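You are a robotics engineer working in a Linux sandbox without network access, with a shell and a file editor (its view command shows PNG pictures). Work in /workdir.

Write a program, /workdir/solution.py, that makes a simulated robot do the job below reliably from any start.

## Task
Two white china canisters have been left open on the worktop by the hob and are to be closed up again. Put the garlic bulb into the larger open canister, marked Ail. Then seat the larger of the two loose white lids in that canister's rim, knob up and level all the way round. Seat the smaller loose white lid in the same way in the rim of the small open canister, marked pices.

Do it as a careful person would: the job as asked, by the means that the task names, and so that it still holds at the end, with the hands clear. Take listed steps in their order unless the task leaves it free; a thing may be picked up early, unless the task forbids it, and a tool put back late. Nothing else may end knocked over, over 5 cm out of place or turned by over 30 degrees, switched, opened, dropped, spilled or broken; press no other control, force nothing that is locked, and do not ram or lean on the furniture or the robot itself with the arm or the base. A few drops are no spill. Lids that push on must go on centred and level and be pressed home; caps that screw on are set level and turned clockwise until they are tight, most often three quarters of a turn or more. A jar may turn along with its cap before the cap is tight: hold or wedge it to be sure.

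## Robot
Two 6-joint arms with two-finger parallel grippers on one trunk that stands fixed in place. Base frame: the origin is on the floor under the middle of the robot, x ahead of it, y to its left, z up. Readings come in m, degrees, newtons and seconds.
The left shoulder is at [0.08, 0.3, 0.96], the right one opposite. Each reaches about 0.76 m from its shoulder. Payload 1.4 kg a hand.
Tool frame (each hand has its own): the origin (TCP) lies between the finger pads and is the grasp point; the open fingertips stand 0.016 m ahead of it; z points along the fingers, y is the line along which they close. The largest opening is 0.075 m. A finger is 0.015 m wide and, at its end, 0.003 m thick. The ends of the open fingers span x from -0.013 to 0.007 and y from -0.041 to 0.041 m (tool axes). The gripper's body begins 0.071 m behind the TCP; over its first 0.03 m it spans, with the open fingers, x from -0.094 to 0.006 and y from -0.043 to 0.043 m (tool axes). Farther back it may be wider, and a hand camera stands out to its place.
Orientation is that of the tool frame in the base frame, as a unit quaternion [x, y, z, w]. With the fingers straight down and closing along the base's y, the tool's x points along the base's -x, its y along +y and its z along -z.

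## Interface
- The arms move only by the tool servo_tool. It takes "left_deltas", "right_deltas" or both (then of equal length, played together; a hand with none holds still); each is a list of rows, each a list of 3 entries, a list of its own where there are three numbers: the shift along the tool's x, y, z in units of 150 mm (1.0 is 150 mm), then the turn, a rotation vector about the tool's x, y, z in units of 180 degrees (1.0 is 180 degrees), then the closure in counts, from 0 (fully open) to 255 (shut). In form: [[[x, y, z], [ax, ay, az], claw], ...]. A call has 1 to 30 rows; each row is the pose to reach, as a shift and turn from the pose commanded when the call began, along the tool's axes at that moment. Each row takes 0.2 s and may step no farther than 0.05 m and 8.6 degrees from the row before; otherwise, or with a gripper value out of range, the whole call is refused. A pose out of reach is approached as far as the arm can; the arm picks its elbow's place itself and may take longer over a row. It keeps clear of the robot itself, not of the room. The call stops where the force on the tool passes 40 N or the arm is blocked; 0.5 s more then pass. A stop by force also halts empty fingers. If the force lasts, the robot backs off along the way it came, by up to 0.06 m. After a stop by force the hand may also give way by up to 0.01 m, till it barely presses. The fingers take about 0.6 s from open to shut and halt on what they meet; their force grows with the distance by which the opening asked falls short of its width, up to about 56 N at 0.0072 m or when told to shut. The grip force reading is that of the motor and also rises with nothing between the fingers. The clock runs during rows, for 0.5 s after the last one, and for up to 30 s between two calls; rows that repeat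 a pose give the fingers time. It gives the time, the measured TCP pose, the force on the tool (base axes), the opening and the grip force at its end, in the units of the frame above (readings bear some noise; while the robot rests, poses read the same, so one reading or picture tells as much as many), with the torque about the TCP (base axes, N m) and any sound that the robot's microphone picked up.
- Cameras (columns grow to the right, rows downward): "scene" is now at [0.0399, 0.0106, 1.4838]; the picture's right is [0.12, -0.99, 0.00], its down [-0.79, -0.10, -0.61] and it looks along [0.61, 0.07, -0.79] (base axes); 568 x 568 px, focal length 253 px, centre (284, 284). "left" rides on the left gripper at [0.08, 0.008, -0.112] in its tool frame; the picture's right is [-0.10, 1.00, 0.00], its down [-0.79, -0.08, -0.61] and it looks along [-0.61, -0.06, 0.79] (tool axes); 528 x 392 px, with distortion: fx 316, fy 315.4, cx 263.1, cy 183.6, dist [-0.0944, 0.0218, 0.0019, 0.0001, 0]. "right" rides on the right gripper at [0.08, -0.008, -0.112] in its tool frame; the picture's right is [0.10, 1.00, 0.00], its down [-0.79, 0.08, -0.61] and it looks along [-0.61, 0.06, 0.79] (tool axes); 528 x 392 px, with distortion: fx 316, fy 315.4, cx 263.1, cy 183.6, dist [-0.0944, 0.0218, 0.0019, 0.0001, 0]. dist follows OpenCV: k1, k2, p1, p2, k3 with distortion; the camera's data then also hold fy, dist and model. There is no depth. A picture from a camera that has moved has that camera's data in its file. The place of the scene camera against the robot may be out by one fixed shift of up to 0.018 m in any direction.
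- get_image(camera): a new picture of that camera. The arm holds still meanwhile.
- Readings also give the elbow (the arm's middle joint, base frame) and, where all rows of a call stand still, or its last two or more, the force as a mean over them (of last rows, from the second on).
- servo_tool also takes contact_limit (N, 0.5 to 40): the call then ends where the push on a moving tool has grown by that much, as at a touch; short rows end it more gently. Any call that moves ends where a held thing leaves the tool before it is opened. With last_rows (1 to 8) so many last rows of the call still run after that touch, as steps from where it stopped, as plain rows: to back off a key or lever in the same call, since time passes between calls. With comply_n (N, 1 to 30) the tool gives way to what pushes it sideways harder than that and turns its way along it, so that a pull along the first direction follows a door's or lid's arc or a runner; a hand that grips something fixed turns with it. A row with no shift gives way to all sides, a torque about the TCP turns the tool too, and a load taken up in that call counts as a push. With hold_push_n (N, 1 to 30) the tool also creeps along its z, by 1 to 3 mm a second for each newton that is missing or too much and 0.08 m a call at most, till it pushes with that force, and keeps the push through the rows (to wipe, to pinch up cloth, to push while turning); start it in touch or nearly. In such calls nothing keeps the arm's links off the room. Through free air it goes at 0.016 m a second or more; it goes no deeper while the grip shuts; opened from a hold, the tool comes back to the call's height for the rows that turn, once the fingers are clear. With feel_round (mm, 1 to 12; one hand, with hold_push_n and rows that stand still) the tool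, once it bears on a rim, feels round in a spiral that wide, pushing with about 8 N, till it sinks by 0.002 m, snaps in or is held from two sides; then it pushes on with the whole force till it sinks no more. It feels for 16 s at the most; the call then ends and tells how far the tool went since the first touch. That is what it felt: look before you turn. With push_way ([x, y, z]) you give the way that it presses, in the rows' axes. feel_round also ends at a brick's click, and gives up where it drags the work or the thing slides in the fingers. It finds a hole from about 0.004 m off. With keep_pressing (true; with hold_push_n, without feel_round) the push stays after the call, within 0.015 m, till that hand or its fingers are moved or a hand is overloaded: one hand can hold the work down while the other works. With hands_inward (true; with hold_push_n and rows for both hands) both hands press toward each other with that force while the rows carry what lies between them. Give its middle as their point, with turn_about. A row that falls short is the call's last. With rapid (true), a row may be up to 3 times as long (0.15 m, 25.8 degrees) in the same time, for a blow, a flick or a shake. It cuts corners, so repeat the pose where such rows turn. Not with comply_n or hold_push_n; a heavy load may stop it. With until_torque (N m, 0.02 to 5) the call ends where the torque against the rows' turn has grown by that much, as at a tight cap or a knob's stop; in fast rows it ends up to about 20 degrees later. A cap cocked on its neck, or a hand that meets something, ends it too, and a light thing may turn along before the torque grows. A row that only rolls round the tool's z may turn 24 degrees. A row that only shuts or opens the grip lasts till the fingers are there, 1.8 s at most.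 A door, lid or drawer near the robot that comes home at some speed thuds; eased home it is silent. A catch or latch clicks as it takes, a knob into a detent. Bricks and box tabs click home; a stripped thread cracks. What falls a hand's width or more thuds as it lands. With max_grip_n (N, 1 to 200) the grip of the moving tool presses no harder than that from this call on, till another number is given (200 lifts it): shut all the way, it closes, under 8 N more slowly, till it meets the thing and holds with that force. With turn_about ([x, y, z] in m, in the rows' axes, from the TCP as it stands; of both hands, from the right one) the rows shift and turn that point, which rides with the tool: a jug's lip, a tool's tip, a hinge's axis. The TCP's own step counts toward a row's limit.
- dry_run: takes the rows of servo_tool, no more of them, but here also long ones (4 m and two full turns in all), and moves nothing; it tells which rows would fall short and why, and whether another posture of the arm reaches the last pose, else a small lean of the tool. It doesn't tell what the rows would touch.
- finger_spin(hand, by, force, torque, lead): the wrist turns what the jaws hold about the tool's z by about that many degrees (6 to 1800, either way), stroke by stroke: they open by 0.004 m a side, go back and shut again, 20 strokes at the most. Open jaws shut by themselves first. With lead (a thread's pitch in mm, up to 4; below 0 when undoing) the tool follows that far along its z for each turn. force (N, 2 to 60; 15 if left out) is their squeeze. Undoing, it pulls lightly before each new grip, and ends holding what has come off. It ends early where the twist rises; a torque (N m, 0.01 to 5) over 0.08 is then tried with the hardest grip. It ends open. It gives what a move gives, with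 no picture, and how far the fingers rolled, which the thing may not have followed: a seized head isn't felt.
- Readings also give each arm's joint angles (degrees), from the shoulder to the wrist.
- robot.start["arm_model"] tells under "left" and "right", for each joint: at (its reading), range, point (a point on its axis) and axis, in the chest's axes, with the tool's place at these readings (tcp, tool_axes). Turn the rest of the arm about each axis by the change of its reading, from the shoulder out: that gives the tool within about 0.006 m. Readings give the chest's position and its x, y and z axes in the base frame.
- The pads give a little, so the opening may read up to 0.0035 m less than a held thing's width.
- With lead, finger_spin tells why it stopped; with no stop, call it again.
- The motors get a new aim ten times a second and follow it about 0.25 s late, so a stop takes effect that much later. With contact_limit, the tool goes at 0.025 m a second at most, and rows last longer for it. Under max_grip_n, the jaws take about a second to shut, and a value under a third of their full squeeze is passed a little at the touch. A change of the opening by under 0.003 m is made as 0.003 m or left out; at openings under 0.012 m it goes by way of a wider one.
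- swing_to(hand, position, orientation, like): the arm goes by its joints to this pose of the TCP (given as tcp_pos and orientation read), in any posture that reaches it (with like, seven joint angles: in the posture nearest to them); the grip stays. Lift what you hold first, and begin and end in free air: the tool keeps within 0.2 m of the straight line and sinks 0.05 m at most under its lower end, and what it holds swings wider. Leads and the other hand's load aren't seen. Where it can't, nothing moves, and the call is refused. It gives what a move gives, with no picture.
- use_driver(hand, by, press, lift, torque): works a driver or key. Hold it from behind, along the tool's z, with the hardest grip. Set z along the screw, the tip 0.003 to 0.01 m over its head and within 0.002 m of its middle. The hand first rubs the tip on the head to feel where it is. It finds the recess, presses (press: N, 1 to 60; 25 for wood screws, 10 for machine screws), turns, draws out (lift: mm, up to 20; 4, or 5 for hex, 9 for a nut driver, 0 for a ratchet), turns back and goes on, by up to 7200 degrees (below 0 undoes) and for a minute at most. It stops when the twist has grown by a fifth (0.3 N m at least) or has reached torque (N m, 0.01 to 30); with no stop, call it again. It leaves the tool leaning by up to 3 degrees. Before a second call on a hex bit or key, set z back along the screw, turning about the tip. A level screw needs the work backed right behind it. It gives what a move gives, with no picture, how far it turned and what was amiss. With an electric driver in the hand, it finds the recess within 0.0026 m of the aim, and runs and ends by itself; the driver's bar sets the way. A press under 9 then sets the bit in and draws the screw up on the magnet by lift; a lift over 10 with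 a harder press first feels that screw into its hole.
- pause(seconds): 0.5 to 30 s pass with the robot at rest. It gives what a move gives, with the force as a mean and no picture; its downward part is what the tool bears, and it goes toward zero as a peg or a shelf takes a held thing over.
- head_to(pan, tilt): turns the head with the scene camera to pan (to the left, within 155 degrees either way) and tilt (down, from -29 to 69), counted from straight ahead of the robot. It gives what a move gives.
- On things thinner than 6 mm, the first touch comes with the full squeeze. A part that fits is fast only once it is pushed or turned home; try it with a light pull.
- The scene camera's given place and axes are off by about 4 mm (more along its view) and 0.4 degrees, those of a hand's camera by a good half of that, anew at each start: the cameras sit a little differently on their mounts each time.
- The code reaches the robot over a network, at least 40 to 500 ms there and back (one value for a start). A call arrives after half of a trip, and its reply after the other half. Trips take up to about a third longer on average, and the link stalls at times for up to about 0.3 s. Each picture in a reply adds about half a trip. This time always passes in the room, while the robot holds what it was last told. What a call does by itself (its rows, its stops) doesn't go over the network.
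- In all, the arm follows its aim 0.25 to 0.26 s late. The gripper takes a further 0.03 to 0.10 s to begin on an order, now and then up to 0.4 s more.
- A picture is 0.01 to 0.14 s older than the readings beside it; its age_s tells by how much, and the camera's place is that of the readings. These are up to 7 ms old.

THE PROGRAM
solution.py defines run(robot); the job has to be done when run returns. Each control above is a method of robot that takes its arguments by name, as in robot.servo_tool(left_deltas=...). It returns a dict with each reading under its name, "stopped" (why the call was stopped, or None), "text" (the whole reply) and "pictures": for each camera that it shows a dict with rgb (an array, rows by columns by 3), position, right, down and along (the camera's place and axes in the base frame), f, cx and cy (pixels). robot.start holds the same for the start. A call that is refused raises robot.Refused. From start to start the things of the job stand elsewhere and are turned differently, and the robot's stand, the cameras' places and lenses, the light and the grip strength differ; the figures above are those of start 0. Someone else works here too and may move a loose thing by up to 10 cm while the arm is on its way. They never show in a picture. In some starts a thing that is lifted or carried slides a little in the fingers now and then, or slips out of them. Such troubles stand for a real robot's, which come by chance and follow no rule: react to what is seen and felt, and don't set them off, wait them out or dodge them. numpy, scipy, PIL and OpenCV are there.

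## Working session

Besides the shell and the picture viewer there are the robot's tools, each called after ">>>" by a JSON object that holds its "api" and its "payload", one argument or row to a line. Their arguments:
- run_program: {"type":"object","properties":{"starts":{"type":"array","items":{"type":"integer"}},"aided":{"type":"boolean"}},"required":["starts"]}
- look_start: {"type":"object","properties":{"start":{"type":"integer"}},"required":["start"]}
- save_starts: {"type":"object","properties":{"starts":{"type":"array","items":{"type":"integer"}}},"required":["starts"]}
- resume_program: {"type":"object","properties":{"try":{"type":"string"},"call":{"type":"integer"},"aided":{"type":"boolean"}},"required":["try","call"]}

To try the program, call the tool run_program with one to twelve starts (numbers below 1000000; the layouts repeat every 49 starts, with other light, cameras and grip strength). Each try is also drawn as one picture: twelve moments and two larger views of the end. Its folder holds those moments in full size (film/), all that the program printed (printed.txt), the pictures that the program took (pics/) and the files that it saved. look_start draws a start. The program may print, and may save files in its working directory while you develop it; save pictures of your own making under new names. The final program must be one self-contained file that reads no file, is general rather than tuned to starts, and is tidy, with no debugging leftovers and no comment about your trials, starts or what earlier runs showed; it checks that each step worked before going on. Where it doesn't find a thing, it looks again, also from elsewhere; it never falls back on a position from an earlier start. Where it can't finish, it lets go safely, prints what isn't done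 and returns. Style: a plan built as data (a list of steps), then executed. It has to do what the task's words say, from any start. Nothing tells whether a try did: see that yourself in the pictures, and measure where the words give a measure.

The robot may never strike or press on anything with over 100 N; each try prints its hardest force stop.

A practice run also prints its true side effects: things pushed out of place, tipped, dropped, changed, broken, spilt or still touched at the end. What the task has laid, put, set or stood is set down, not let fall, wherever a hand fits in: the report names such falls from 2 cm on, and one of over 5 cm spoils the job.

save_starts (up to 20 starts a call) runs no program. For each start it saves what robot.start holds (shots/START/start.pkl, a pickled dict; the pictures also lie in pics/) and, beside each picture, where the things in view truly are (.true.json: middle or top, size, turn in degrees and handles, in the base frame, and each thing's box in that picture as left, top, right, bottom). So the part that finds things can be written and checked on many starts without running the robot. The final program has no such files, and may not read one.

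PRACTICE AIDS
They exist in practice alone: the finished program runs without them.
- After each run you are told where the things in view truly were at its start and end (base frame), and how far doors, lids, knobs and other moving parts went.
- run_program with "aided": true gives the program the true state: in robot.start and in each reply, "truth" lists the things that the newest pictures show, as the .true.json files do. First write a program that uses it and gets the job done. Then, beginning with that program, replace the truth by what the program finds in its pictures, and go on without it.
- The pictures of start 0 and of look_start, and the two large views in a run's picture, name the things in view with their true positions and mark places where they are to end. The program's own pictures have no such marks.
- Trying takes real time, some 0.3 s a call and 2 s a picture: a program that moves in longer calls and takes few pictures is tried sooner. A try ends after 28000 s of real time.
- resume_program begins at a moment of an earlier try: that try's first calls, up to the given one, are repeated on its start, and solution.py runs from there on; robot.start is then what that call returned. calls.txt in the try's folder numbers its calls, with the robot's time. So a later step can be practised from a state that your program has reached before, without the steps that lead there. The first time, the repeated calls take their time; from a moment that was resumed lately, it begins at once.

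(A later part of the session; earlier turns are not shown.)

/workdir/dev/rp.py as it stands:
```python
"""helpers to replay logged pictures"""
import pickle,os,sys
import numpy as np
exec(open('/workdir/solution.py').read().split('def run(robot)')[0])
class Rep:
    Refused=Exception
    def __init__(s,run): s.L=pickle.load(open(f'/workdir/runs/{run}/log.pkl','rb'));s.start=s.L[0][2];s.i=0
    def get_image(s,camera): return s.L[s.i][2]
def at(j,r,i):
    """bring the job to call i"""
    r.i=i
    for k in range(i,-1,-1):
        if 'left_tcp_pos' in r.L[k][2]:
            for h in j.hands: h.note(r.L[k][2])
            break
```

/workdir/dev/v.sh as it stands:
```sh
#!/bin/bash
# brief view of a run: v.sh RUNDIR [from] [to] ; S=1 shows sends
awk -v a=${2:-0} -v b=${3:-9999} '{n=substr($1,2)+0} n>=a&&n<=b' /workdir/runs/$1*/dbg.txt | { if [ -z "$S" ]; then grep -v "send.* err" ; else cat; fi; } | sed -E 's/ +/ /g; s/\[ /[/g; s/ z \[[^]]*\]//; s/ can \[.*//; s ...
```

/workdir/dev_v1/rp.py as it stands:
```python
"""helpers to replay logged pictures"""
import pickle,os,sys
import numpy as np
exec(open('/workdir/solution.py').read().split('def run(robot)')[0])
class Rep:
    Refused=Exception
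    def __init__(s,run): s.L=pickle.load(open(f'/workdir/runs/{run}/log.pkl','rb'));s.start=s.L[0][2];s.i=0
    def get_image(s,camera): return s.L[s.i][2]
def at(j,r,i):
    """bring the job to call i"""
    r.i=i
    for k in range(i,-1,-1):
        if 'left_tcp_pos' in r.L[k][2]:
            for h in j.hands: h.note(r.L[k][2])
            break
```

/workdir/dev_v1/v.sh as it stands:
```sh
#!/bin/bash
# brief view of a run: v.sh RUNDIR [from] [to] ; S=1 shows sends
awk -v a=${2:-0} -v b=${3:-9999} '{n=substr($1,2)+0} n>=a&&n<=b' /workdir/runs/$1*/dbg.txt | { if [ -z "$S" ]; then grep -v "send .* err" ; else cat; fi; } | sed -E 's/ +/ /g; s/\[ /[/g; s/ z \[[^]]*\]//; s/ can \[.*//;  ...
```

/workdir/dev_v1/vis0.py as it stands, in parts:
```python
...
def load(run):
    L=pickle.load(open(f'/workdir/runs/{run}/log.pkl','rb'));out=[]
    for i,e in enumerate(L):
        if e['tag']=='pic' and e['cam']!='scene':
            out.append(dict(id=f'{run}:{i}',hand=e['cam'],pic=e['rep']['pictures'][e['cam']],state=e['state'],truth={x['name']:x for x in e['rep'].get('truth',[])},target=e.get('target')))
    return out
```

```bash
cd /workdir/dev; ./v.sh 018_start24 | cut -c1-210
```

```text
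[3 8s] survey lc(719,-66,43)0.83 sc(737,104,41)0.90 ll(495,43,14)0.98 sl(554,178,10)0.99 gg(710,297,-0)0.87 sc(884,-92,-0)0.61
[3 8s] PLAN garlic cost 9.8 left grip 2/0 way [-0.3 53. ] off bearing 0 off axis -0 None
[5 21s] look left sc:0.70/0.32 gg:0.84/1.00 shift [11.8 6. -19.3] tilt 49 
[7 24s] look left sc:0.51/0.38 gg:0.80/1.00 shift [12.6 5.8 -19.3] tilt 53 
[10 29s] look left sc:0.54/0.18 gg:0.82/1.00 shift [12.5 5.4 -18.1] tilt 53 
[13 35s] look left sc?:0.40/0.30 shift [12.5 5.4 -18.1] tilt 52 LOAD 0.78 0.74 grip [-1. 0. 0.9] lean 0.7 yaw 0 TRUE [0.705, 0.289, 0.96] yaw -54 tilt 0
[13 35s] PUT [-29.1 88. ] tilt now 52
[15 41s] look left lc:0.94/0.35 sc:0.84/0.54 sc:0.93/0.29 shift [17.9 8.2 -19.5] tilt 51 LOAD 0.55 0.74 grip [-1. 0. 0.9] lean 2.2 yaw -28 TRUE [0.599, 0.002, 1.068] yaw -82 tilt 1
[15 41s] PUT [-29. 88.] tilt now 51
[17 48s] look left shift [17.9 8.2 -19.5] tilt 92 LOAD 0.20 0.74 grip [-1. 0. 0.9] lean 39.2 yaw -29 TRUE [0.715, -0.073, 1.023] yaw -87 tilt 33
[17 48s] PUT [-29. 88.] tilt now 92
[20 53s] look left lc:0.69/0.10 shift [17.2 7.9 -17.9] tilt 88 LOAD 0.37 0.74 grip [-1. 0. 0.9] lean 34.6 yaw -29 TRUE [0.718, -0.076, 1.05] yaw -89 tilt 38
[26 68s] survey lc(720,-67,41)0.83 sc(737,105,38)0.90 ll(495,43,14)0.98 sl(554,178,10)0.99 sc(884,-92,-0)0.61
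[27 68s] survey lc(720,-67,41)0.83 sc(737,105,38)0.90 ll(495,43,14)0.98 sl(554,178,10)0.99 sc(884,-92,-0)0.61
[27 68s] PLAN large lid cost 9.7 right grip 2/0 way [74.2 56. ] off bearing 36 off axis -30 None
[29 76s] look right sc:0.79/1.00 ll:0.94/0.89 sl:0.90/0.67 shift [1.2 6.7 1.5] tilt 55 
[31 80s] look right sc:0.94/0.56 ll:0.86/0.95 sl:0.83/0.70 shift [1.8 7.5 0.7] tilt 56 
[35 86s] look right sc:0.86/0.43 ll:0.86/0.84 sl:0.97/0.20 shift [1.6 7. 0.3] tilt 56 
[38 92s] look right sc:0.94/0.45 shift [1.6 7.6 -0.4] tilt 56 LOAD 0.86 0.81 grip [3. -0. 2.8] lean 1.1 yaw 13 TRUE [0.491, 0.03, 0.951] yaw -166 tilt 1
[38 92s] PUT [12.8 72. ] tilt now 56
[40 97s] look right lc:0.98/0.19 sc:0.90/0.78 sc:0.98/0.38 shift [0.2 8.9 2.4] tilt 47 LOAD 0.79 0.82 grip [3.2 -0. 2.4] lean 9.5 yaw -49 TRUE [0.578, -0.105, 1.073] yaw 132 tilt 9
[40 97s] PUT [13.3 72. ] tilt now 47
[42 101s] look right lc:0.93/0.06 sc:0.96/0.08 sc:0.97/0.33 shift [-2.9 8.9 -0.5] tilt 72 LOAD 0.87 0.82 grip [3.3 0. 2.3] lean 15.5 yaw -49 TRUE [0.713, -0.077, 1.072] yaw 132 tilt 15
[42 101s] REL est [-11.2 -0.1 48.8] lean 15.5 dyaw -0 TRUE [-7. 0. 49.5] lean 15 dyaw 1
[42 101s] PUT [13.7 72. ] tilt now 72
[45 105s] look right lc:0.76/0.12 sc:0.91/0.15 sc:0.93/0.23 shift [-2.5 8.9 -2.4] tilt 71 LOAD 0.90 0.82 grip [3.2 0. 2.5] lean 15.0 yaw -48 TRUE [0.718, -0.079, 1.047] yaw 132 tilt 14
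[45 105s] REL est [-4.2 -2.2 23.3] lean 15.0 dyaw 1 TRUE [-2. -2. 24.5] lean 14 dyaw 1
[47 107s] look right lc:0.81/0.11 sc:0.91/0.14 sc:0.94/0.27 shift [-2.3 8.6 -2.5] tilt 72 LOAD 0.90 0.82 grip [3.2 -0. 2.5] lean 15.3 yaw -48 TRUE [0.717, -0.079, 1.05] yaw 132 tilt 15
[47 107s] REL est [-4.6 -2.3 26.9] lean 15.3 dyaw 1 TRUE [-3. -2. 27.5] lean 15 dyaw 1
[55 119s] look right sc:0.94/0.17 ll:0.86/0.45 sc:0.96/0.27 shift [-3.1 8. -2.1] tilt 74 
[55 119s] REL est [4.1 1.9 1. ] lean 2.3 dyaw 1 TRUE [7. 3. 1.5] lean 6 dyaw 0
[57 122s] look right lc:0.89/0.12 sc:0.87/0.82 ll:0.76/0.39 sc:0.96/0.55 shift [-1.5 6.8 0.7] tilt 55 
[57 122s] REL est [5.2 2. 2.3] lean 2.8 dyaw 0 TRUE [7. 3. 1.5] lean 6 dyaw 0
[57 122s] TROUBLE the large lid isn't seated true
[61 131s] survey lc(719,-67,41)0.83 sc(735,105,38)0.90 ll(725,-64,-48)0.98 sl(554,175,10)0.99 sc(885,-92,-0)0.61
[61 131s] PLAN large lid cost 7.1 right grip 2/0 way [19.5 72. ] off bearing -0 off axis -22 None
[63 137s] look right lc:0.95/0.15 sc:0.90/0.82 ll:0.95/0.40 sc:0.91/0.63 shift [-1.7 6.4 1. ] tilt 56 
[63 137s] REL est [4.8 1.6 2.1] lean 4.7 dyaw -0 TRUE [7. 3. 1.5] lean 6 dyaw 0
[65 140s] look right lc:0.59/0.06 sc:0.96/0.28 ll:0.90/0.49 sc:0.96/0.28 shift [-1.7 6.1 1.3] tilt 72 
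[65 140s] REL est [6.9 2. 2.2] lean 4.0 dyaw 1 TRUE [7. 3. 1.5] lean 6 dyaw 0
[68 146s] look right lc:0.73/0.16 sc:0.85/0.26 ll:0.80/0.37 shift [-1.5 6.1 0.3] tilt 72 
[68 146s] REL est [9. 3.6 2.1] lean 5.1 dyaw 0 TRUE [7. 3. 1.5] lean 6 dyaw 0
[71 153s] look right lc:0.59/0.10 sc:0.94/0.18 sc:0.93/0.35 shift [-2.1 6. -2. ] tilt 71 LOAD 0.67 0.82 grip [0.7 0. 2.9] lean 3.6 yaw -47 TRUE [0.718, -0.077, 1.057] yaw 131 tilt 5
[71 153s] REL est [-2.3 -1.9 33.3] lean 3.6 dyaw 2 TRUE [-2. 0. 34.5] lean 5 dyaw 0
[71 153s] PUT [17.7 72. ] tilt now 71
[73 158s] look right lc:0.93/0.34 sc:0.88/0.90 sc:0.93/0.36 shift [-2.2 6. 1.7] tilt 47 LOAD 0.51 0.80 grip [0.7 0. 2.9] lean 20.5 yaw -49 TRUE [0.584, -0.121, 1.077] yaw 128 tilt 19
[73 158s] PUT [17.5 72. ] tilt now 47
[75 163s] look right lc:0.70/0.10 sc:0.91/0.16 sc:0.94/0.34 shift [-3.6 7.5 -1.6] tilt 72 LOAD 0.66 0.82 grip [0.4 -0. 3.5] lean 3.8 yaw -46 TRUE [0.718, -0.076, 1.057] yaw 129 tilt 5
[75 163s] REL est [-3.7 1.3 33.6] lean 3.8 dyaw 3 TRUE [-2. 1. 34.5] lean 5 dyaw -2
[75 163s] PUT [14.9 72. ] tilt now 72
[79 169s] look right lc:0.67/0.12 sc:0.91/0.15 sc:0.93/0.29 shift [-2.8 6.6 -2.8] tilt 72 LOAD 0.67 0.83 grip [0.3 -0. 3.5] lean 4.6 yaw -49 TRUE [0.722, -0.081, 1.046] yaw 126 tilt 6
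[79 169s] REL est [1.3 -3.8 22. ] lean 4.6 dyaw -0 TRUE [2. -4. 23.5] lean 6 dyaw -5
[83 174s] look right lc:0.82/0.18 sc:0.90/0.20 sc:0.96/0.18 shift [-2.9 6.4 -3. ] tilt 71 LOAD 0.72 0.82 grip [0.1 -0. 3.7] lean 3.4 yaw -47 TRUE [0.718, -0.078, 1.039] yaw 126 tilt 5
[83 174s] REL est [-2.2 -1.6 15.7] lean 3.4 dyaw 1 TRUE [-2. -1. 16.5] lean 5 dyaw -5
[89 184s] look right sc:0.93/0.14 ll:0.92/0.42 sc:0.97/0.28 shift [-4. 6.5 -2. ] tilt 75 
[89 184s] REL est [4.5 0.7 -0.7] lean 0.2 dyaw -1 TRUE [6. 2. -0.5] lean 0 dyaw -5
[91 187s] look right lc:0.93/0.13 sc:0.81/0.87 ll:0.94/0.38 sc:0.97/0.54 shift [-2.6 7.3 -0.5] tilt 55 
[91 187s] REL est [4.9 1.1 0.1] lean 1.0 dyaw -1 TRUE [6. 2. -0.5] lean 0 dyaw -5
[93 193s] survey lc(718,-66,41)0.83 sc(734,106,39)0.90 sl(554,175,10)0.99 sc(884,-92,-0)0.61
[93 193s] PLAN small lid cost 5.8 left grip 2/0 way [-38.1 56. ] off bearing -24 off axis 42 None
[95 197s] look left lc:0.73/0.59 sc:0.59/0.51 sl:0.91/1.00 sc:0.73/0.47 shift [18.2 5.7 -11.1] tilt 49 
[97 201s] look left lc:0.78/0.58 sc:0.77/0.55 sl:0.87/1.00 sc:0.81/0.45 shift [18.5 5. -11.3] tilt 56 
[100 206s] look left lc:0.86/0.35 sc:0.85/0.37 sl:0.80/0.59 sc:0.81/0.29 shift [18.3 5.8 -11.3] tilt 56 
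[102 208s] look left lc:0.86/0.38 sc:0.88/0.42 sl:0.81/0.64 sc:0.82/0.27 shift [18.2 5.9 -11.7] tilt 56 
[105 215s] look left lc:0.92/0.24 sc:0.71/0.51 sc:0.95/0.15 shift [18.2 5.8 -13.6] tilt 56 LOAD 0.84 0.74 grip [1.1 0. 2.9] lean 0.6 yaw 12 TRUE [0.55, 0.171, 0.955] yaw 11 tilt 1
[105 215s] PUT [-10.9 68. ] tilt now 56
[107 219s] look left lc:0.91/0.82 sc:0.93/0.33 sc:0.88/0.44 shift [12.9 8.6 -14. ] tilt 42 LOAD 0.93 0.74 grip [1.1 0. 2.6] lean 14.7 yaw 39 TRUE [0.593, 0.138, 1.044] yaw 38 tilt 15
[107 219s] PUT [-11.1 68. ] tilt now 42
[109 223s] look left lc:0.76/0.14 sc:0.88/0.27 sc:0.81/0.63 shift [5.5 10. -26.3] tilt 67 LOAD 0.89 0.73 grip [1.1 -0. 2.7] lean 9.7 yaw 39 TRUE [0.722, 0.096, 1.031] yaw 38 tilt 9
[109 223s] REL est [-17.4 0.9 28.4] lean 9.7 dyaw -0 TRUE [-16. 1. 30.5] lean 9 dyaw 1
[109 223s] PUT [-11.5 72. ] tilt now 67
[113 230s] look left lc:0.79/0.11 sc:0.83/0.20 sc:0.78/0.67 shift [9.1 8.4 -18.3] tilt 72 LOAD 0.89 0.73 grip [1.1 0. 2.7] lean 14.5 yaw 40 TRUE [0.742, 0.093, 1.028] yaw 39 tilt 14
[113 230s] REL est [0.9 -1.3 26.6] lean 14.5 dyaw 1 TRUE [4. -2. 27.5] lean 14 dyaw 2
[116 233s] look left lc:0.82/0.11 sc:0.87/0.20 sc:0.81/0.66 shift [10. 7.9 -16.7] tilt 72 LOAD 0.89 0.73 grip [1.1 -0. 2.8] lean 15.1 yaw 39 TRUE [0.737, 0.094, 1.032] yaw 38 tilt 14
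[116 233s] REL est [-3.6 -0.4 30.1] lean 15.1 dyaw 1 TRUE [-1. -1. 31.5] lean 14 dyaw 1
[123 244s] look left lc:0.84/0.12 sc:0.71/0.09 sl:0.85/0.65 sc:0.84/0.51 shift [10.9 8.5 -17.8] tilt 74 
[123 244s] REL est [4.6 -0.7 1.8] lean 1.1 dyaw 1 TRUE [7. -1. 2.5] lean 10 dyaw 1
[125 247s] look left lc:0.85/0.36 sc:0.95/0.39 sl:0.73/0.62 sc:0.81/0.71 shift [11.7 9.7 -14.2] tilt 55 
[125 247s] REL est [5. -0.6 3.9] lean 4.5 dyaw 3 TRUE [7. -1. 2.5] lean 10 dyaw 1
[125 247s] TROUBLE the small lid isn't seated true
[129 256s] survey lc(717,-68,41)0.83 sc(729,107,39)0.90 sl(735,106,42)0.99 sc(882,-91,-0)0.61
[129 256s] PLAN small lid cost 4.0 left grip 2/0 way [-16. 68.] off bearing -0 off axis 32 None
[131 262s] look left lc:0.73/0.38 sc:0.87/0.28 sl:0.94/0.61 sc:0.78/0.65 shift [12.3 9. -12.5] tilt 60 
[131 262s] REL est [5.2 -0.7 3.7] lean 8.8 dyaw 3 TRUE [7. -1. 2.5] lean 10 dyaw 1
[133 265s] look left lc:0.77/0.21 sl:0.86/0.61 sc:0.83/0.55 shift [11.7 7.1 -13.7] tilt 68 
[133 265s] REL est [4.8 -0.4 3.1] lean 11.1 dyaw 2 TRUE [7. -1. 2.5] lean 10 dyaw 1
[136 271s] look left lc:0.71/0.24 sc:0.83/0.11 sl:0.86/0.58 sc:0.84/0.72 shift [10.1 7.1 -16.3] tilt 69 
[136 271s] REL est [6.5 -1.2 1.9] lean 9.6 dyaw 2 TRUE [7. -1. 2.5] lean 10 dyaw 1
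[138 273s] look left lc:0.70/0.22 sc:0.77/0.10 sl:0.78/0.62 sc:0.81/0.71 shift [9.2 7.8 -17.3] tilt 68 
[138 273s] REL est [7. -1.5 2.1] lean 8.9 dyaw 1 TRUE [7. -1. 2.5] lean 10 dyaw 1
[140 275s] look left lc:0.68/0.22 sc:0.78/0.12 sl:0.83/0.56 sc:0.81/0.71 shift [8.8 8.8 -17.7] tilt 68 
[140 275s] REL est [7.6 -1.8 2.1] lean 8.0 dyaw -0 TRUE [7. -1. 2.5] lean 10 dyaw 1
[142 277s] look left lc:0.69/0.24 sc:0.83/0.13 sl:0.78/0.54 sc:0.87/0.69 shift [8. 9.1 -18.2] tilt 68 
[142 277s] REL est [7.3 -1.7 2. ] lean 7.5 dyaw -1 TRUE [7. -1. 2.5] lean 10 dyaw 1
[144 284s] TROUBLE the left hand stopped in row 6 (left hand): the force on the tool passed its limit at 40 N (the readings are from after the stop); the commanded pose is now the measured one
[145 285s] TROUBLE the left hand stopped in row 3 (left hand): the force on the tool passed its limit at 40 N (the readings are from after the stop); the commanded pose is now the measured one
[148 292s] survey lc(717,-68,40)0.83 sc(733,104,39)0.90 sl(313,346,64)0.99 sc(884,-92,-0)0.61
[148 292s] PUT [-15.2 68. ] tilt now 36
[150 297s] look left lc:0.87/0.62 sc:0.85/0.69 sc:0.77/0.55 shift [12.8 7.5 -13.1] tilt 53 LOAD 0.88 0.72 grip [-2.6 0. 2.8] lean 5.1 yaw 40 TRUE [0.61, 0.131, 1.068] yaw 39 tilt 6
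[150 297s] PUT [-16.8 68. ] tilt now 53
[152 301s] look left lc:0.65/0.26 sc?:0.33/0.25 sc:0.76/0.73 shift [13.8 3. -29.5] tilt 66 LOAD 0.94 0.72 grip [-2.7 0. 2.9] lean 7.3 yaw 39 TRUE [0.73, 0.094, 1.02] yaw 37 tilt 7
[152 301s] REL est [-8. -2.3 19.8] lean 7.3 dyaw -0 TRUE [-8. -2. 19.5] lean 7 dyaw -1
[152 301s] PUT [-17.5 68. ] tilt now 66
[156 306s] look left lc?:0.23/0.22 sc?:0.30/0.21 sc?:0.05/0.62 shift [13.8 3. -29.5] tilt 68 LOAD 0.92 0.72 grip [-2.7 0. 3.2] lean 9.9 yaw 38 TRUE [0.737, 0.098, 1.047] yaw 38 tilt 13
[156 306s] REL est [-4.5 2.4 25.3] lean 9.9 dyaw -0 TRUE [-1. 2. 46.5] lean 13 dyaw 0
[156 306s] TROUBLE the left hand doesn't see the small canister where it was
[159 315s] survey lc(717,-67,41)0.83 sc(732,105,39)0.90 sl(316,350,66)0.99 sc(885,-93,-0)0.61
[159 315s] PUT [-17.3 68. ] tilt now 37
[161 320s] look left lc:0.87/0.68 sc:0.92/0.71 sc:0.79/0.61 shift [11.4 8.5 -15.1] tilt 49 LOAD 0.84 0.72 grip [-2.7 0. 3. ] lean 9.2 yaw 40 TRUE [0.613, 0.141, 1.081] yaw 38 tilt 10
[161 320s] PUT [-17.9 68. ] tilt now 49
[163 324s] look left lc:0.84/0.21 sc:0.82/0.19 sc:0.89/0.66 shift [9.1 10.4 -20.8] tilt 67 LOAD 0.93 0.72 grip [-2.7 -0. 3.1] lean 9.0 yaw 38 TRUE [0.73, 0.099, 1.036] yaw 37 tilt 9
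[163 324s] REL est [-8.2 2.7 32.8] lean 9.0 dyaw -0 TRUE [-8. 3. 35.5] lean 9 dyaw -1
[163 324s] PUT [-18.1 68. ] tilt now 67
[167 330s] look left lc:0.80/0.22 sc:0.87/0.19 sc:0.86/0.63 shift [9.8 10.3 -18.7] tilt 69 LOAD 0.92 0.72 grip [-2.7 0. 3. ] lean 10.3 yaw 38 TRUE [0.736, 0.096, 1.028] yaw 37 tilt 10
[167 330s] REL est [-2.7 0.8 26.2] lean 10.3 dyaw -0 TRUE [-2. 0. 27.5] lean 10 dyaw -1
[175 343s] look left lc:0.88/0.24 sl:0.55/0.62 sc:0.84/0.55 shift [10.9 10. -18.2] tilt 73 
[175 343s] REL est [1.2 0.8 2.6] lean 1.2 dyaw -0 TRUE [8. -3. 3.5] lean 15 dyaw 0
[177 346s] look left lc:0.82/0.58 sc:0.76/0.35 sl?:0.45/0.65 sc:0.77/0.75 shift [13.2 7.4 -14.7] tilt 57 
[177 346s] REL est [2.3 0.3 2.6] lean 1.2 dyaw -1 TRUE [8. -3. 3.5] lean 15 dyaw 0
[177 346s] TROUBLE the small lid isn't seated true
[181 356s] survey lc(716,-68,41)0.83 sc(730,107,38)0.90 sl(745,102,36)0.99 sc(884,-93,-0)0.61
[181 356s] PLAN small lid cost 4.2 left grip 2/0 way [-16.1 68. ] off bearing 0 off axis 37 None
[183 361s] look left lc:0.83/0.30 sc:0.76/0.15 sl:0.93/0.60 sc:0.77/0.73 shift [13.8 8.7 -13.2] tilt 62 
[183 361s] REL est [9.1 -2.3 2.8] lean 15.8 dyaw -2 TRUE [8. -3. 3.5] lean 15 dyaw 0
[185 364s] look left lc:0.89/0.18 sl:0.89/0.59 sc:0.86/0.62 shift [14.2 8.3 -14.9] tilt 70 
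[185 364s] REL est [9.1 -2. 3. ] lean 15.8 dyaw -1 TRUE [8. -3. 3.5] lean 15 dyaw 0
[190 374s] look left lc:0.73/0.20 sc:0.74/0.07 sl:0.81/0.58 sc:0.82/0.61 shift [12.3 8.7 -17.1] tilt 69 
[190 374s] REL est [11.1 -2.3 2.2] lean 16.2 dyaw -0 TRUE [8. -3. 3.5] lean 15 dyaw 0
[194 379s] look left lc:0.68/0.22 sc:0.84/0.10 sl:0.83/0.58 sc:0.83/0.71 shift [10.9 8.8 -18. ] tilt 68 
[194 379s] REL est [8.9 -2.4 2.4] lean 16.0 dyaw -1 TRUE [8. -3. 3.5] lean 15 dyaw 0
[198 384s] look left lc:0.69/0.21 sc:0.85/0.09 sl:0.86/0.58 sc:0.82/0.70 shift [10.2 8.9 -18.6] tilt 69 
[198 384s] REL est [9.2 -2.4 2.6] lean 15.9 dyaw -2 TRUE [7. -3. 3.5] lean 15 dyaw 1
[202 390s] look left lc:0.68/0.22 sc:0.82/0.10 sl:0.87/0.56 sc:0.83/0.70 shift [9. 9.3 -19.8] tilt 68 
[202 390s] REL est [8.7 -2.2 2.7] lean 16.5 dyaw -1 TRUE [7. -3. 3.5] lean 15 dyaw 1
[205 396s] look left lc:0.88/0.19 sc:0.85/0.18 sc:0.86/0.66 shift [7.7 10.1 -22. ] tilt 68 LOAD 0.91 0.72 grip [-0.7 -0. 2.9] lean 14.8 yaw 39 TRUE [0.728, 0.099, 1.04] yaw 39 tilt 14
[205 396s] REL est [-12.9 3.9 38.5] lean 14.8 dyaw 0 TRUE [-10. 3. 39.5] lean 14 dyaw 1
[205 396s] PUT [-16.7 68. ] tilt now 68
[207 399s] look left lc?:0.10/0.61 sc?:0.36/0.60 sc?:0.41/0.51 shift [7.7 10.1 -22. ] tilt 53 LOAD 0.84 0.72 grip [-0.4 -0. 2.4] lean 0.9 yaw 38 TRUE [0.618, 0.13, 1.108] yaw 38 tilt 5
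[207 399s] TROUBLE the left hand doesn't see the small canister where it was
[210 408s] survey lc(719,-69,41)0.83 sc(737,104,39)0.90 sl(317,349,66)0.99 sc(885,-94,-0)0.61
[210 408s] PUT [-16.5 68. ] tilt now 36
[212 412s] look left lc:0.86/0.57 sc:0.86/0.65 sc:0.80/0.54 shift [15.7 8.6 -13.4] tilt 54 LOAD 0.80 0.74 grip [-1.2 0. 4.2] lean 4.1 yaw 33 TRUE [0.618, 0.135, 1.072] yaw 39 tilt 0
[212 412s] PUT [-10.5 65. ] tilt now 54
[214 416s] look left lc?:0.04/0.06 sc?:0.40/0.53 shift [15.7 8.6 -13.4] tilt 69 LOAD 0.83 0.72 grip [-0.9 -0. 3.2] lean 16.2 yaw 43 TRUE [0.714, 0.105, 1.008] yaw 44 tilt 8
[214 416s] REL est [-12.6 4.3 71.3] lean 16.2 dyaw 5 TRUE [-24. 9. 7.5] lean 8 dyaw 6
[214 416s] PUT [-15.6 68. ] tilt now 69
[218 422s] look left lc:0.84/0.19 sc:0.90/0.19 sc:0.86/0.67 shift [13.8 7.9 -16.1] tilt 69 LOAD 0.93 0.73 grip [-0.7 0. 2.8] lean 16.0 yaw 40 TRUE [0.731, 0.095, 1.035] yaw 40 tilt 15
[218 422s] REL est [-10.2 0.3 33.6] lean 16.0 dyaw 1 TRUE [-7. -1. 34.5] lean 15 dyaw 2
[221 426s] look left lc:0.83/0.20 sc:0.89/0.21 sc:0.87/0.64 shift [13.3 7.8 -17.3] tilt 68 LOAD 0.93 0.73 grip [-0.6 -0. 2.7] lean 15.4 yaw 40 TRUE [0.735, 0.094, 1.025] yaw 40 tilt 15
[221 426s] REL est [-5.6 -0.4 23.7] lean 15.4 dyaw 1 TRUE [-3. -2. 24.5] lean 15 dyaw 2
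[223 428s] look left lc:0.82/0.19 sc:0.90/0.20 sc:0.85/0.65 shift [13.2 7.7 -17.4] tilt 68 LOAD 0.94 0.73 grip [-0.6 -0. 2.7] lean 15.4 yaw 40 TRUE [0.734, 0.096, 1.028] yaw 40 tilt 15
[223 428s] REL est [-5.7 1. 26.6] lean 15.4 dyaw 2 TRUE [-4. 0. 27.5] lean 15 dyaw 2
[230 440s] look left lc:0.85/0.14 sl:0.56/0.61 sc:0.85/0.54 shift [14.7 9.1 -14.7] tilt 72 
[230 440s] REL est [1. -0.2 2.2] lean 1.6 dyaw 2 TRUE [5. -2. 2.5] lean 10 dyaw 2
[232 443s] look left lc:0.84/0.32 sc:0.86/0.16 sl:0.91/0.59 sc:0.78/0.75 shift [14.2 10.4 -13.6] tilt 56 
[232 443s] REL est [4.8 -0.8 3.4] lean 9.3 dyaw 3 TRUE [5. -2. 2.5] lean 10 dyaw 2
[232 443s] TROUBLE the small lid isn't seated true
[236 452s] survey lc(719,-70,41)0.83 sc(733,105,39)0.90 sl(741,104,42)0.99 sc(885,-95,0)0.61
[236 452s] PLAN small lid cost 4.4 left grip 2/0 way [-16.1 68. ] off bearing -0 off axis 32 None
[238 457s] look left lc:0.79/0.32 sc:0.79/0.15 sl:0.94/0.60 sc:0.74/0.72 shift [15.3 10.2 -12.9] tilt 62 
[238 457s] REL est [4.7 -0.5 2.4] lean 10.7 dyaw 2 TRUE [5. -2. 2.5] lean 10 dyaw 2
[240 461s] look left lc:0.83/0.20 sl:0.89/0.59 sc:0.86/0.64 shift [16.1 8.8 -15.6] tilt 71 
[240 461s] REL est [4.5 -0.7 1.8] lean 11.5 dyaw 4 TRUE [5. -2. 2.5] lean 10 dyaw 2
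[245 470s] look left lc:0.72/0.24 sc:0.76/0.13 sl:0.79/0.51 sc:0.82/0.71 shift [13.7 8.7 -17.4] tilt 69 
[245 470s] REL est [5.9 -1.2 1.2] lean 10.2 dyaw 5 TRUE [5. -2. 2.5] lean 10 dyaw 2
[249 476s] look left lc:0.73/0.24 sc:0.84/0.13 sl:0.79/0.53 sc:0.80/0.73 shift [12.9 9.1 -17.8] tilt 68 
[249 476s] REL est [6. -1.7 1.3] lean 9.0 dyaw 4 TRUE [5. -2. 2.5] lean 10 dyaw 2
[252 482s] look left lc:0.86/0.17 sc:0.89/0.15 sc:0.90/0.65 shift [9.1 11.6 -23. ] tilt 69 LOAD 0.94 0.73 grip [-2.2 0. 2.1] lean 10.6 yaw 41 TRUE [0.724, 0.099, 1.048] yaw 41 tilt 10
[252 482s] REL est [-12.4 4.8 46.1] lean 10.6 dyaw 3 TRUE [-14. 3. 47.5] lean 10 dyaw 3
[252 482s] PUT [-19.1 68. ] tilt now 69
[254 486s] look left lc?:0.25/0.84 sc?:0.37/0.52 sc?:0.17/0.58 shift [9.1 11.6 -23. ] tilt 51 LOAD 0.88 0.72 grip [-2.4 -0. 2.2] lean 6.7 yaw 39 TRUE [0.621, 0.131, 1.123] yaw 37 tilt 1
[254 486s] TROUBLE the left hand doesn't see the small canister where it was
[256 494s] PUT [10.1 57.8] tilt now 36
[258 497s] look left lc:0.79/0.12 sc:0.75/0.88 sc:0.70/0.57 shift [18.5 9.1 -15.4] tilt 60 LOAD 0.94 0.72 grip [-2.2 -0. 2.2] lean 3.9 yaw 68 TRUE [0.566, 0.177, 0.971] yaw 66 tilt 4
[260 501s] look left lc:0.51/0.11 sc:0.84/0.59 sc:0.66/0.56 shift [20.3 9.1 -14.2] tilt 59 LOAD 0.91 0.72 grip [-2.4 -0. 2.2] lean 1.3 yaw 68 TRUE [0.554, 0.17, 0.933] yaw 67 tilt 0
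```

```bash
cd /workdir/dev; cat /tmp/held.py; S=1 ./v.sh 018_start24 14 24 | cut -c1-170;  S=1 ./v.sh 018_start24 45 55 | cut -c1-170; S=1 ./v.sh 018_start24 116 123 | cut -c1-170; S=1 ./v.sh 018_start24 136 146 | cut -c1-170
```

```text
exec(open('/workdir/dev/rp.py').read());os.chdir('/tmp')
np.set_printoptions(precision=1,suppress=True)
def tilt_of(R): return math.degrees(math.acos(-R[2,2]))
r=Rep(sys.argv[1]);j=Job(r);a,b=int(sys.argv[2]),int(sys.argv[3])
for i,(name,k,rep) in enumerate(r.L):
    if name=='get_image' and k['camera']!='scene' and a<=i<=b:
        at(j,r,i);h=j.hands[k['camera']=='right']
        if h.opening>0.03: continue
        h.picture();p,R=h.read
        x=min((x for x in rep['truth'] if 'lid' in x['name']),key=lambda x:norm(np.array(x['centre'])-p))
        d=np.array(x['centre'])-p;q,_,sp=solve_arm(h.side,p,R)
        print(i,h.side[0],'lid-tcp world',d*1000,'tool',R.T@d*1000,'tilt %.0f lidtilt %d'%(tilt_of(R),x['tilt']),'q',q,'sp %.0f'%(sp*1000),'z %.3f'%p[2])
[14 41s] send left 22 err spare 9 q4 42 F [-9.5 5.3 -6.3] op 55.2 
[14 41s] send-miss left err [-1.6 3. -7.4]
[15 41s] look left lc:0.94/0.35 sc:0.84/0.54 sc:0.93/0.29 shift [17.9 8.2 -19.5] tilt 51 LOAD 0.55 0.74 grip [-1. 0. 0.9] lean 2.2 yaw -28 TRUE [0.599, 0.002, 1.068] yaw 
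[15 41s] PUT [-29. 88.] tilt now 51
[16 48s] send left 22 err spare 3 q4 -7 F [-13.9 8.5 -1. ] op 55.2 
[16 48s] send-miss left err [-5.8 3. 37.2]
[17 48s] look left shift [17.9 8.2 -19.5] tilt 92 LOAD 0.20 0.74 grip [-1. 0. 0.9] lean 39.2 yaw -29 TRUE [0.715, -0.073, 1.023] yaw -87 tilt 33
[17 48s] PUT [-29. 88.] tilt now 92
[18 51s] send left 8 err spare 11 q4 -15 F [7.6 -4.7 0.8] op 55.2 
[18 51s] send-miss left err [2.6 -0.9 -20.3]
[19 53s] send left 5 err spare 10 q4 -15 F [4.3 -2.3 -1.3] op 55.2 
[19 53s] send-miss left err [-0.6 -1. -3.6]
[20 53s] look left lc:0.69/0.10 shift [17.2 7.9 -17.9] tilt 88 LOAD 0.37 0.74 grip [-1. 0. 0.9] lean 34.6 yaw -29 TRUE [0.718, -0.076, 1.05] yaw -89 tilt 38
[21 56s] send left 6 err spare 17 q4 -21 F [9.9 -5.6 1.8] op 55.2 
[21 56s] send-miss left err [2.6 -0.6 -1.7]
[22 58s] send left 2 err spare 16 q4 -22 F [2.8 -2.5 0.4] op 55.2 
[23 59s] send left 3 err spare 16 q4 -22 F [7.3 -3.9 0.7] op 67.3 
[24 62s] send left 9 err spare 13 q4 -14 F [8.7 -5.7 1.5] op 67.3 
[24 62s] send-miss left err [-1.3 0.5 -1. ]
[45 105s] look right lc:0.76/0.12 sc:0.91/0.15 sc:0.93/0.23 shift [-2.5 8.9 -2.4] tilt 71 LOAD 0.90 0.82 grip [3.2 0. 2.5] lean 15.0 yaw -48 TRUE [0.718, -0.079, 1.047] y
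[45 105s] REL est [-4.2 -2.2 23.3] lean 15.0 dyaw 1 TRUE [-2. -2. 24.5] lean 14 dyaw 1
[46 107s] send right 3 err spare 9 q4 18 F [7.5 2.7 0.6] op 16.4 
[46 107s] send-miss right err [0. 0.6 -2.2]
[47 107s] look right lc:0.81/0.11 sc:0.91/0.14 sc:0.94/0.27 shift [-2.3 8.6 -2.5] tilt 72 LOAD 0.90 0.82 grip [3.2 -0. 2.5] lean 15.3 yaw -48 TRUE [0.717, -0.079, 1.05] y
[47 107s] REL est [-4.6 -2.3 26.9] lean 15.3 dyaw 1 TRUE [-3. -2. 27.5] lean 15 dyaw 1
[48 110s] send right 5 err spare 17 q4 13 F [15. 4.9 2.9] op 16.4 
[48 110s] send-miss right err [-0.6 -0.2 -1.5]
[49 111s] send right 3 err spare 17 q4 13 F [8.5 2.8 1.5] op 16.7 {'max_grip_n': 4}
[50 113s] send right 5 err spare 14 q4 11 F [-10.5 -2.8 -2.8] op 16.7 
[50 113s] send-miss right err [2. 0.6 4.5]
[51 114s] send right 3 err spare 16 q4 11 F [10.1 3.8 2. ] op 16.7 
[51 114s] send-miss right err [1.9 2. 6.2]
[52 115s] send right 2 err spare 15 q4 11 F [0.2 -0.9 -1.2] op 16.7 
[53 117s] send right 3 err spare 15 q4 11 F [-1.1 -1.3 -0.8] op 47.7 
[54 119s] send right 8 err spare 43 q4 5 F [12. 4.1 3.6] op 47.7 
[54 119s] send-miss right err [-0.5 -0.7 5.5]
[55 119s] look right sc:0.94/0.17 ll:0.86/0.45 sc:0.96/0.27 shift [-3.1 8. -2.1] tilt 74 
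[55 119s] REL est [4.1 1.9 1. ] lean 2.3 dyaw 1 TRUE [7. 3. 1.5] lean 6 dyaw 0
[116 233s] look left lc:0.82/0.11 sc:0.87/0.20 sc:0.81/0.66 shift [10. 7.9 -16.7] tilt 72 LOAD 0.89 0.73 grip [1.1 -0. 2.8] lean 15.1 yaw 39 TRUE [0.737, 0.094, 1.032] ya
[116 233s] REL est [-3.6 -0.4 30.1] lean 15.1 dyaw 1 TRUE [-1. -1. 31.5] lean 14 dyaw 1
[117 236s] send left 5 err spare 34 q4 -2 F [9.9 -4.6 0.8] op 17.0 
[117 236s] send-miss left err [0.6 0.9 -0.5]
[118 237s] send left 3 err spare 34 q4 -2 F [8.7 -3.2 1.2] op 17.4 {'max_grip_n': 4}
[119 239s] send left 5 err spare 30 q4 -3 F [-6.6 1.5 0. ] op 17.4 
[119 239s] send-miss left err [-0.4 0.2 5.6]
[120 240s] send left 2 err spare 32 q4 -3 F [-1.2 -1.6 -1.6] op 17.4 
[121 242s] send left 3 err spare 32 q4 -3 F [1.1 -0.3 -0.3] op 48.4 
[122 244s] send left 8 err spare 59 q4 -6 F [9.2 -3. 1.1] op 48.4 
[122 244s] send-miss left err [0.7 -0.5 6. ]
[123 244s] look left lc:0.84/0.12 sc:0.71/0.09 sl:0.85/0.65 sc:0.84/0.51 shift [10.9 8.5 -17.8] tilt 74 
[123 244s] REL est [4.6 -0.7 1.8] lean 1.1 dyaw 1 TRUE [7. -1. 2.5] lean 10 dyaw 1
[136 271s] look left lc:0.71/0.24 sc:0.83/0.11 sl:0.86/0.58 sc:0.84/0.72 shift [10.1 7.1 -16.3] tilt 69 
[136 271s] REL est [6.5 -1.2 1.9] lean 9.6 dyaw 2 TRUE [7. -1. 2.5] lean 10 dyaw 1
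[137 273s] send left 3 err spare 13 q4 11 F [-17.3 3.6 -4. ] op 48.0 
[137 273s] send-miss left err [-0.3 0.3 2.1]
[138 273s] look left lc:0.70/0.22 sc:0.77/0.10 sl:0.78/0.62 sc:0.81/0.71 shift [9.2 7.8 -17.3] tilt 68 
[138 273s] REL est [7. -1.5 2.1] lean 8.9 dyaw 1 TRUE [7. -1. 2.5] lean 10 dyaw 1
[139 275s] send left 3 err spare 10 q4 13 F [-9.5 2.6 -2.2] op 48.0 
[139 275s] send-miss left err [-1. -1.4 0.2]
[140 275s] look left lc:0.68/0.22 sc:0.78/0.12 sl:0.83/0.56 sc:0.81/0.71 shift [8.8 8.8 -17.7] tilt 68 
[140 275s] REL est [7.6 -1.8 2.1] lean 8.0 dyaw -0 TRUE [7. -1. 2.5] lean 10 dyaw 1
[141 277s] send left 2 err spare 8 q4 14 F [-12. 3.3 -3.2] op 48.0 
[142 277s] look left lc:0.69/0.24 sc:0.83/0.13 sl:0.78/0.54 sc:0.87/0.69 shift [8. 9.1 -18.2] tilt 68 
[142 277s] REL est [7.3 -1.7 2. ] lean 7.5 dyaw -1 TRUE [7. -1. 2.5] lean 10 dyaw 1
[143 282s] send left 5 err spare 8 q4 14 F [8.7 -2.1 4. ] op 17.0 {'max_grip_n': 25}
[144 284s] send left 8 stopped in row 6 (left hand): the force on the tool passed its limit a err spare 4 q4 23 F [-9.9 2.9 -3.6] op 17.0 
[144 284s] send-miss left err [10.9 -1.1 -10.4]
[144 284s] TROUBLE the left hand stopped in row 6 (left hand): the force on the tool passed its limit at 40 N (the readings are from after the stop); the commanded pose i
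[145 285s] send left 8 stopped in row 3 (left hand): the force on the tool passed its limit a err spare 5 q4 22 F [-7.5 3.1 -2.2] op 17.0 
[145 285s] send-miss left err [10.3 -3.6 -65.6]
[145 285s] TROUBLE the left hand stopped in row 3 (left hand): the force on the tool passed its limit at 40 N (the readings are from after the stop); the commanded pose i
[146 287s] send left 8 err spare 5 q4 27 F [12.4 -4.2 4.6] op 17.0 
[146 287s] send-miss left err [-5.3 0.6 -2.9]
```

```bash
cd /workdir/dev; cat rp.py; cat > /tmp/calls.py <<'E'
import pickle,sys,glob,numpy as np
from scipy.spatial.transform import Rotation
np.set_printoptions(precision=1,suppress=True,linewidth=200)
L=pickle.load(open(glob.glob('/workdir/runs/%s*/log.pkl'%sys.argv[1])[0],'rb'));side=sys.argv[2];a,b=int(sys.argv[3]),int(sys.argv[4]);nm=sys.argv[5] if len(sys.argv)>5 else None
for i,(name,k,rep) in enumerate(L):
    if a<=i<=b:
        s='%d %s '%(i,name[:5])
        if side+'_tcp_pos' in rep:
            R=Rotation.from_quat(rep[side+'_orientation']).as_matrix()
            s+='p %s tilt %.1f q %s F %s'%(np.array(rep[side+'_tcp_pos'])*1000,np.degrees(np.arccos(-R[2,2])),np.array(rep[side+'_joint angles']),np.array(rep[side+'_force']))
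        for c,p in rep.get('pictures',{}).items():
            if c==side: s+=' cam %s'%(np.array(p['position'])*1000)
        for x in rep.get('truth',[]):
            if x['name']==nm: s+=' TRUE %s %d'%(x['centre'],x['tilt'])
        print(s)
E
python3 /tmp/calls.py 018_start24 left 13 24 "garlic bulb"; python3 /tmp/calls.py 018_start24 left 115 123 "spice canister lid";  python3 /tmp/calls.py 018_start24 left 133 146 "spice canister lid"
```

```text
"""helpers to replay logged pictures"""
import pickle,os,sys
import numpy as np
exec(open('/workdir/solution.py').read().split('def run(robot)')[0])
class Rep:
    Refused=Exception
    def __init__(s,run): s.L=pickle.load(open(f'/workdir/runs/{run}/log.pkl','rb'));s.start=s.L[0][2];s.i=0
    def get_image(s,camera): return s.L[s.i][2]
def at(j,r,i):
    """bring the job to call i"""
    r.i=i
    for k in range(i,-1,-1):
        if 'left_tcp_pos' in r.L[k][2]:
            for h in j.hands: h.note(r.L[k][2])
            break
13 get_i  cam [559.8 299.9 975.6] TRUE [0.705, 0.289, 0.96] 0
14 servo p [ 589.1   -7.4 1093.7] tilt 58.6 q [30.1 42.9  0.  36.7 41.8 90.1  0.6] F [-9.5  5.3 -6.3] TRUE [0.597, 0.002, 1.057] 0
15 get_i  cam [ 473.8   67.2 1083.5] TRUE [0.599, 0.002, 1.068] 1
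16 servo p [ 697.4  -77.2 1147.9] tilt 100.5 q [ 30.7  61.2   0.   28.7 -10.3  90.3  -0.2] F [-13.9   8.5  -1. ] TRUE [0.716, -0.074, 1.023] 33
17 get_i  cam [ 619.1  -22.3 1042.5] TRUE [0.715, -0.073, 1.023] 33
18 servo p [ 706.6  -81.6 1063.4] tilt 93.9 q [ 30.6  63.5   0.   37.3 -14.6  90.3   0.1] F [ 7.6 -4.7  0.8] TRUE [0.721, -0.077, 1.034] 37
19 servo p [ 703.4  -81.7 1080.1] tilt 94.8 q [ 30.7  62.2   0.   36.8 -13.8  89.9  -0.1] F [ 4.3 -2.3 -1.3] TRUE [0.718, -0.076, 1.05] 38
20 get_i  cam [616.9 -21.  991.3] TRUE [0.718, -0.076, 1.05] 38
21 servo p [ 707.   -81.2 1053.8] tilt 96.1 q [ 30.5  63.    0.   42.6 -21.7  89.9   0. ] F [ 9.9 -5.6  1.8] TRUE [0.723, -0.079, 1.025] 39
22 servo p [ 706.5  -81.4 1053.9] tilt 96.2 q [ 30.5  62.8   0.   42.9 -22.   89.9   0. ] F [ 2.8 -2.5  0.4] TRUE [0.723, -0.079, 1.026] 39
23 servo p [ 706.6  -81.9 1054.4] tilt 96.4 q [ 30.5  62.9   0.   42.9 -22.2  89.9   0. ] F [ 7.3 -3.9  0.7] TRUE [0.737, -0.088, 0.93] 0
24 servo p [ 696.6  -76.5 1103.4] tilt 95.4 q [ 30.6  58.7   0.   38.9 -13.   89.9   0. ] F [ 8.7 -5.7  1.5] TRUE [0.737, -0.088, 0.93] 0
115 servo p [ 721.7   94.2 1075.9] tilt 78.7 q [18.5 48.   0.  49.   4.4 95.5  1.9] F [-9.6  2.  -2.5] TRUE [0.737, 0.094, 1.032] 14
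116 get_i  cam [ 600.7  128.4 1019.4] TRUE [0.737, 0.094, 1.032] 14
117 servo p [ 721.    96.2 1053.3] tilt 78.5 q [18.3 47.1  0.  55.5 -1.  95.4  1.7] F [ 9.9 -4.6  0.8] TRUE [0.737, 0.096, 1.007] 14
118 servo p [ 721.    96.3 1053.3] tilt 78.4 q [18.3 47.1  0.  55.5 -1.  95.4  1.7] F [ 8.7 -3.2  1.2] TRUE [0.737, 0.096, 1.007] 14
119 servo p [ 727.4   94.  1047.7] tilt 79.2 q [18.3 48.9  0.  54.3 -2.3 95.4  1.9] F [-6.6  1.5  0. ] TRUE [0.743, 0.094, 1.004] 14
120 servo p [ 727.7   94.4 1049.1] tilt 79.2 q [18.3 48.9  0.  54.1 -2.2 95.4  1.9] F [-1.2 -1.6 -1.6] TRUE [0.743, 0.095, 1.004] 14
121 servo p [ 727.7   94.5 1049.2] tilt 79.2 q [18.3 48.9  0.  54.  -2.1 95.4  1.9] F [ 1.1 -0.3 -0.3] TRUE [0.744, 0.094, 1.003] 10
122 servo p [ 689.9  105.  1080.2] tilt 80.1 q [18.5 36.9  0.  68.2 -5.2 95.5  1.9] F [ 9.2 -3.   1.1] TRUE [0.744, 0.094, 1.003] 10
123 get_i  cam [ 570.1  139.  1020.3] TRUE [0.744, 0.094, 1.003] 10
133 get_i  cam [ 579.1  145.9 1025. ] TRUE [0.744, 0.094, 1.003] 10
134 servo p [ 701.3   98.8 1076.6] tilt 75.3 q [17.3 42.9  0.  54.9  6.8 89.6 -0.3] F [1.7 0.  1.3] TRUE [0.744, 0.094, 1.003] 10
135 servo p [ 727.2   93.9 1046.5] tilt 75.2 q [17.1 51.5  0.  46.3  7.1 89.7 -0.1] F [-9.2  1.2 -2.5] TRUE [0.744, 0.094, 1.003] 10
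136 get_i  cam [606.6 139.9 998. ] TRUE [0.744, 0.094, 1.003] 10
137 servo p [ 732.    93.5 1048.2] tilt 74.6 q [17.1 54.1  0.  40.6 10.7 90.  -0.2] F [-17.3   3.6  -4. ] TRUE [0.744, 0.094, 1.003] 10
138 get_i  cam [ 610.9  138.1 1003.1] TRUE [0.744, 0.094, 1.003] 10
139 servo p [ 734.    89.6 1047.7] tilt 74.7 q [17.4 55.5  0.  38.2 11.6 90.  -0.2] F [-9.5  2.6 -2.2] TRUE [0.744, 0.094, 1.003] 10
140 get_i  cam [ 612.6  135.5 1000.2] TRUE [0.744, 0.094, 1.003] 10
141 servo p [ 735.3   88.4 1046.6] tilt 74.4 q [17.4 56.7  0.  36.  12.9 89.8 -0.2] F [-12.    3.3  -3.2] TRUE [0.744, 0.094, 1.003] 10
142 get_i  cam [614.4 134.9 999.6] TRUE [0.744, 0.094, 1.003] 10
143 servo p [ 738.2   87.4 1047.5] tilt 74.9 q [17.4 57.8  0.  34.1 13.3 90.  -0.2] F [ 8.7 -2.1  4. ] TRUE [0.746, 0.093, 1.004] 10
144 servo p [ 736.6   89.9 1077.1] tilt 77.0 q [17.3 57.5  0.  29.6 15.9 90.1 -0.2] F [-9.9  2.9 -3.6] TRUE [0.738, 0.096, 1.006] 9
145 servo p [ 727.7   91.8 1051.5] tilt 71.3 q [17.4 57.7  0.  30.1 20.9 90.1 -0.2] F [-7.5  3.1 -2.2] TRUE [0.729, 0.099, 1.008] 6
146 servo p [ 703.2   98.  1088.6] tilt 70.2 q [17.5 51.1  0.  32.8 25.8 90.1 -0.2] F [12.4 -4.2  4.6] TRUE [0.711, 0.104, 1.062] 7
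```

```bash
cd /workdir/dev; cat /tmp/raw.py; ls ../runs/018_start24 ../runs/018_start24/pics | head -40; sed -n 15,20p ../runs/018_start24/calls.txt | cut -c1-400; python3 /tmp/raw.py 3 1 018_start24:16 018_start24:17 018_start24:20
```

```text
import sys,pickle,cv2,numpy as np
sys.path.insert(0,'/workdir/dev');from mont import mont
import glob
ims=[]
for a in sys.argv[3:]:
    run,i=a.split(':');L=pickle.load(open(glob.glob(f'/workdir/runs/{run}*/log.pkl')[0],'rb'));P=L[int(i)][2]['pictures'];k=L[int(i)][1].get('camera') or 'scene';im=np.asarray(P[k]['rgb'])
    ims.append(np.ascontiguousarray(im[::-1,::-1] if k!='scene' else im))
mont(ims,'/tmp/m.png',int(sys.argv[1]),float(sys.argv[2]))
../runs/018_start24:
calls.txt
d005_left.jpg
d007_left.jpg
d010_left.jpg
d013_left.jpg
d015_left.jpg
d017_left.jpg
d020_left.jpg
d029_right.jpg
d031_right.jpg
d035_right.jpg
d038_right.jpg
d040_right.jpg
d042_right.jpg
d045_right.jpg
d047_right.jpg
d055_right.jpg
d057_right.jpg
d063_right.jpg
d065_right.jpg
d068_right.jpg
d071_right.jpg
d073_right.jpg
d075_right.jpg
d079_right.jpg
d083_right.jpg
d089_right.jpg
d091_right.jpg
d095_left.jpg
d097_left.jpg
d100_left.jpg
d102_left.jpg
d105_left.jpg
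d107_left.jpg
d109_left.jpg
d113_left.jpg
d116_left.jpg
d123_left.jpg
d125_left.jpg
15 41.1 s get_image
16 47.8 s servo_tool
17 48.0 s get_image
18 51.4 s servo_tool
19 53.2 s servo_tool
20 53.5 s get_imageTraceback (most recent call last):
  File "/tmp/raw.py", line 6, in <module>
    run,i=a.split(':');L=pickle.load(open(glob.glob(f'/workdir/runs/{run}*/log.pkl')[0],'rb'));P=L[int(i)][2]['pictures'];k=L[int(i)][1].get('camera') or 'scene';im=np.asarray(P[k]['rgb'])
                                                                                                                                                                                ~^^^
KeyError: 'scene'
```

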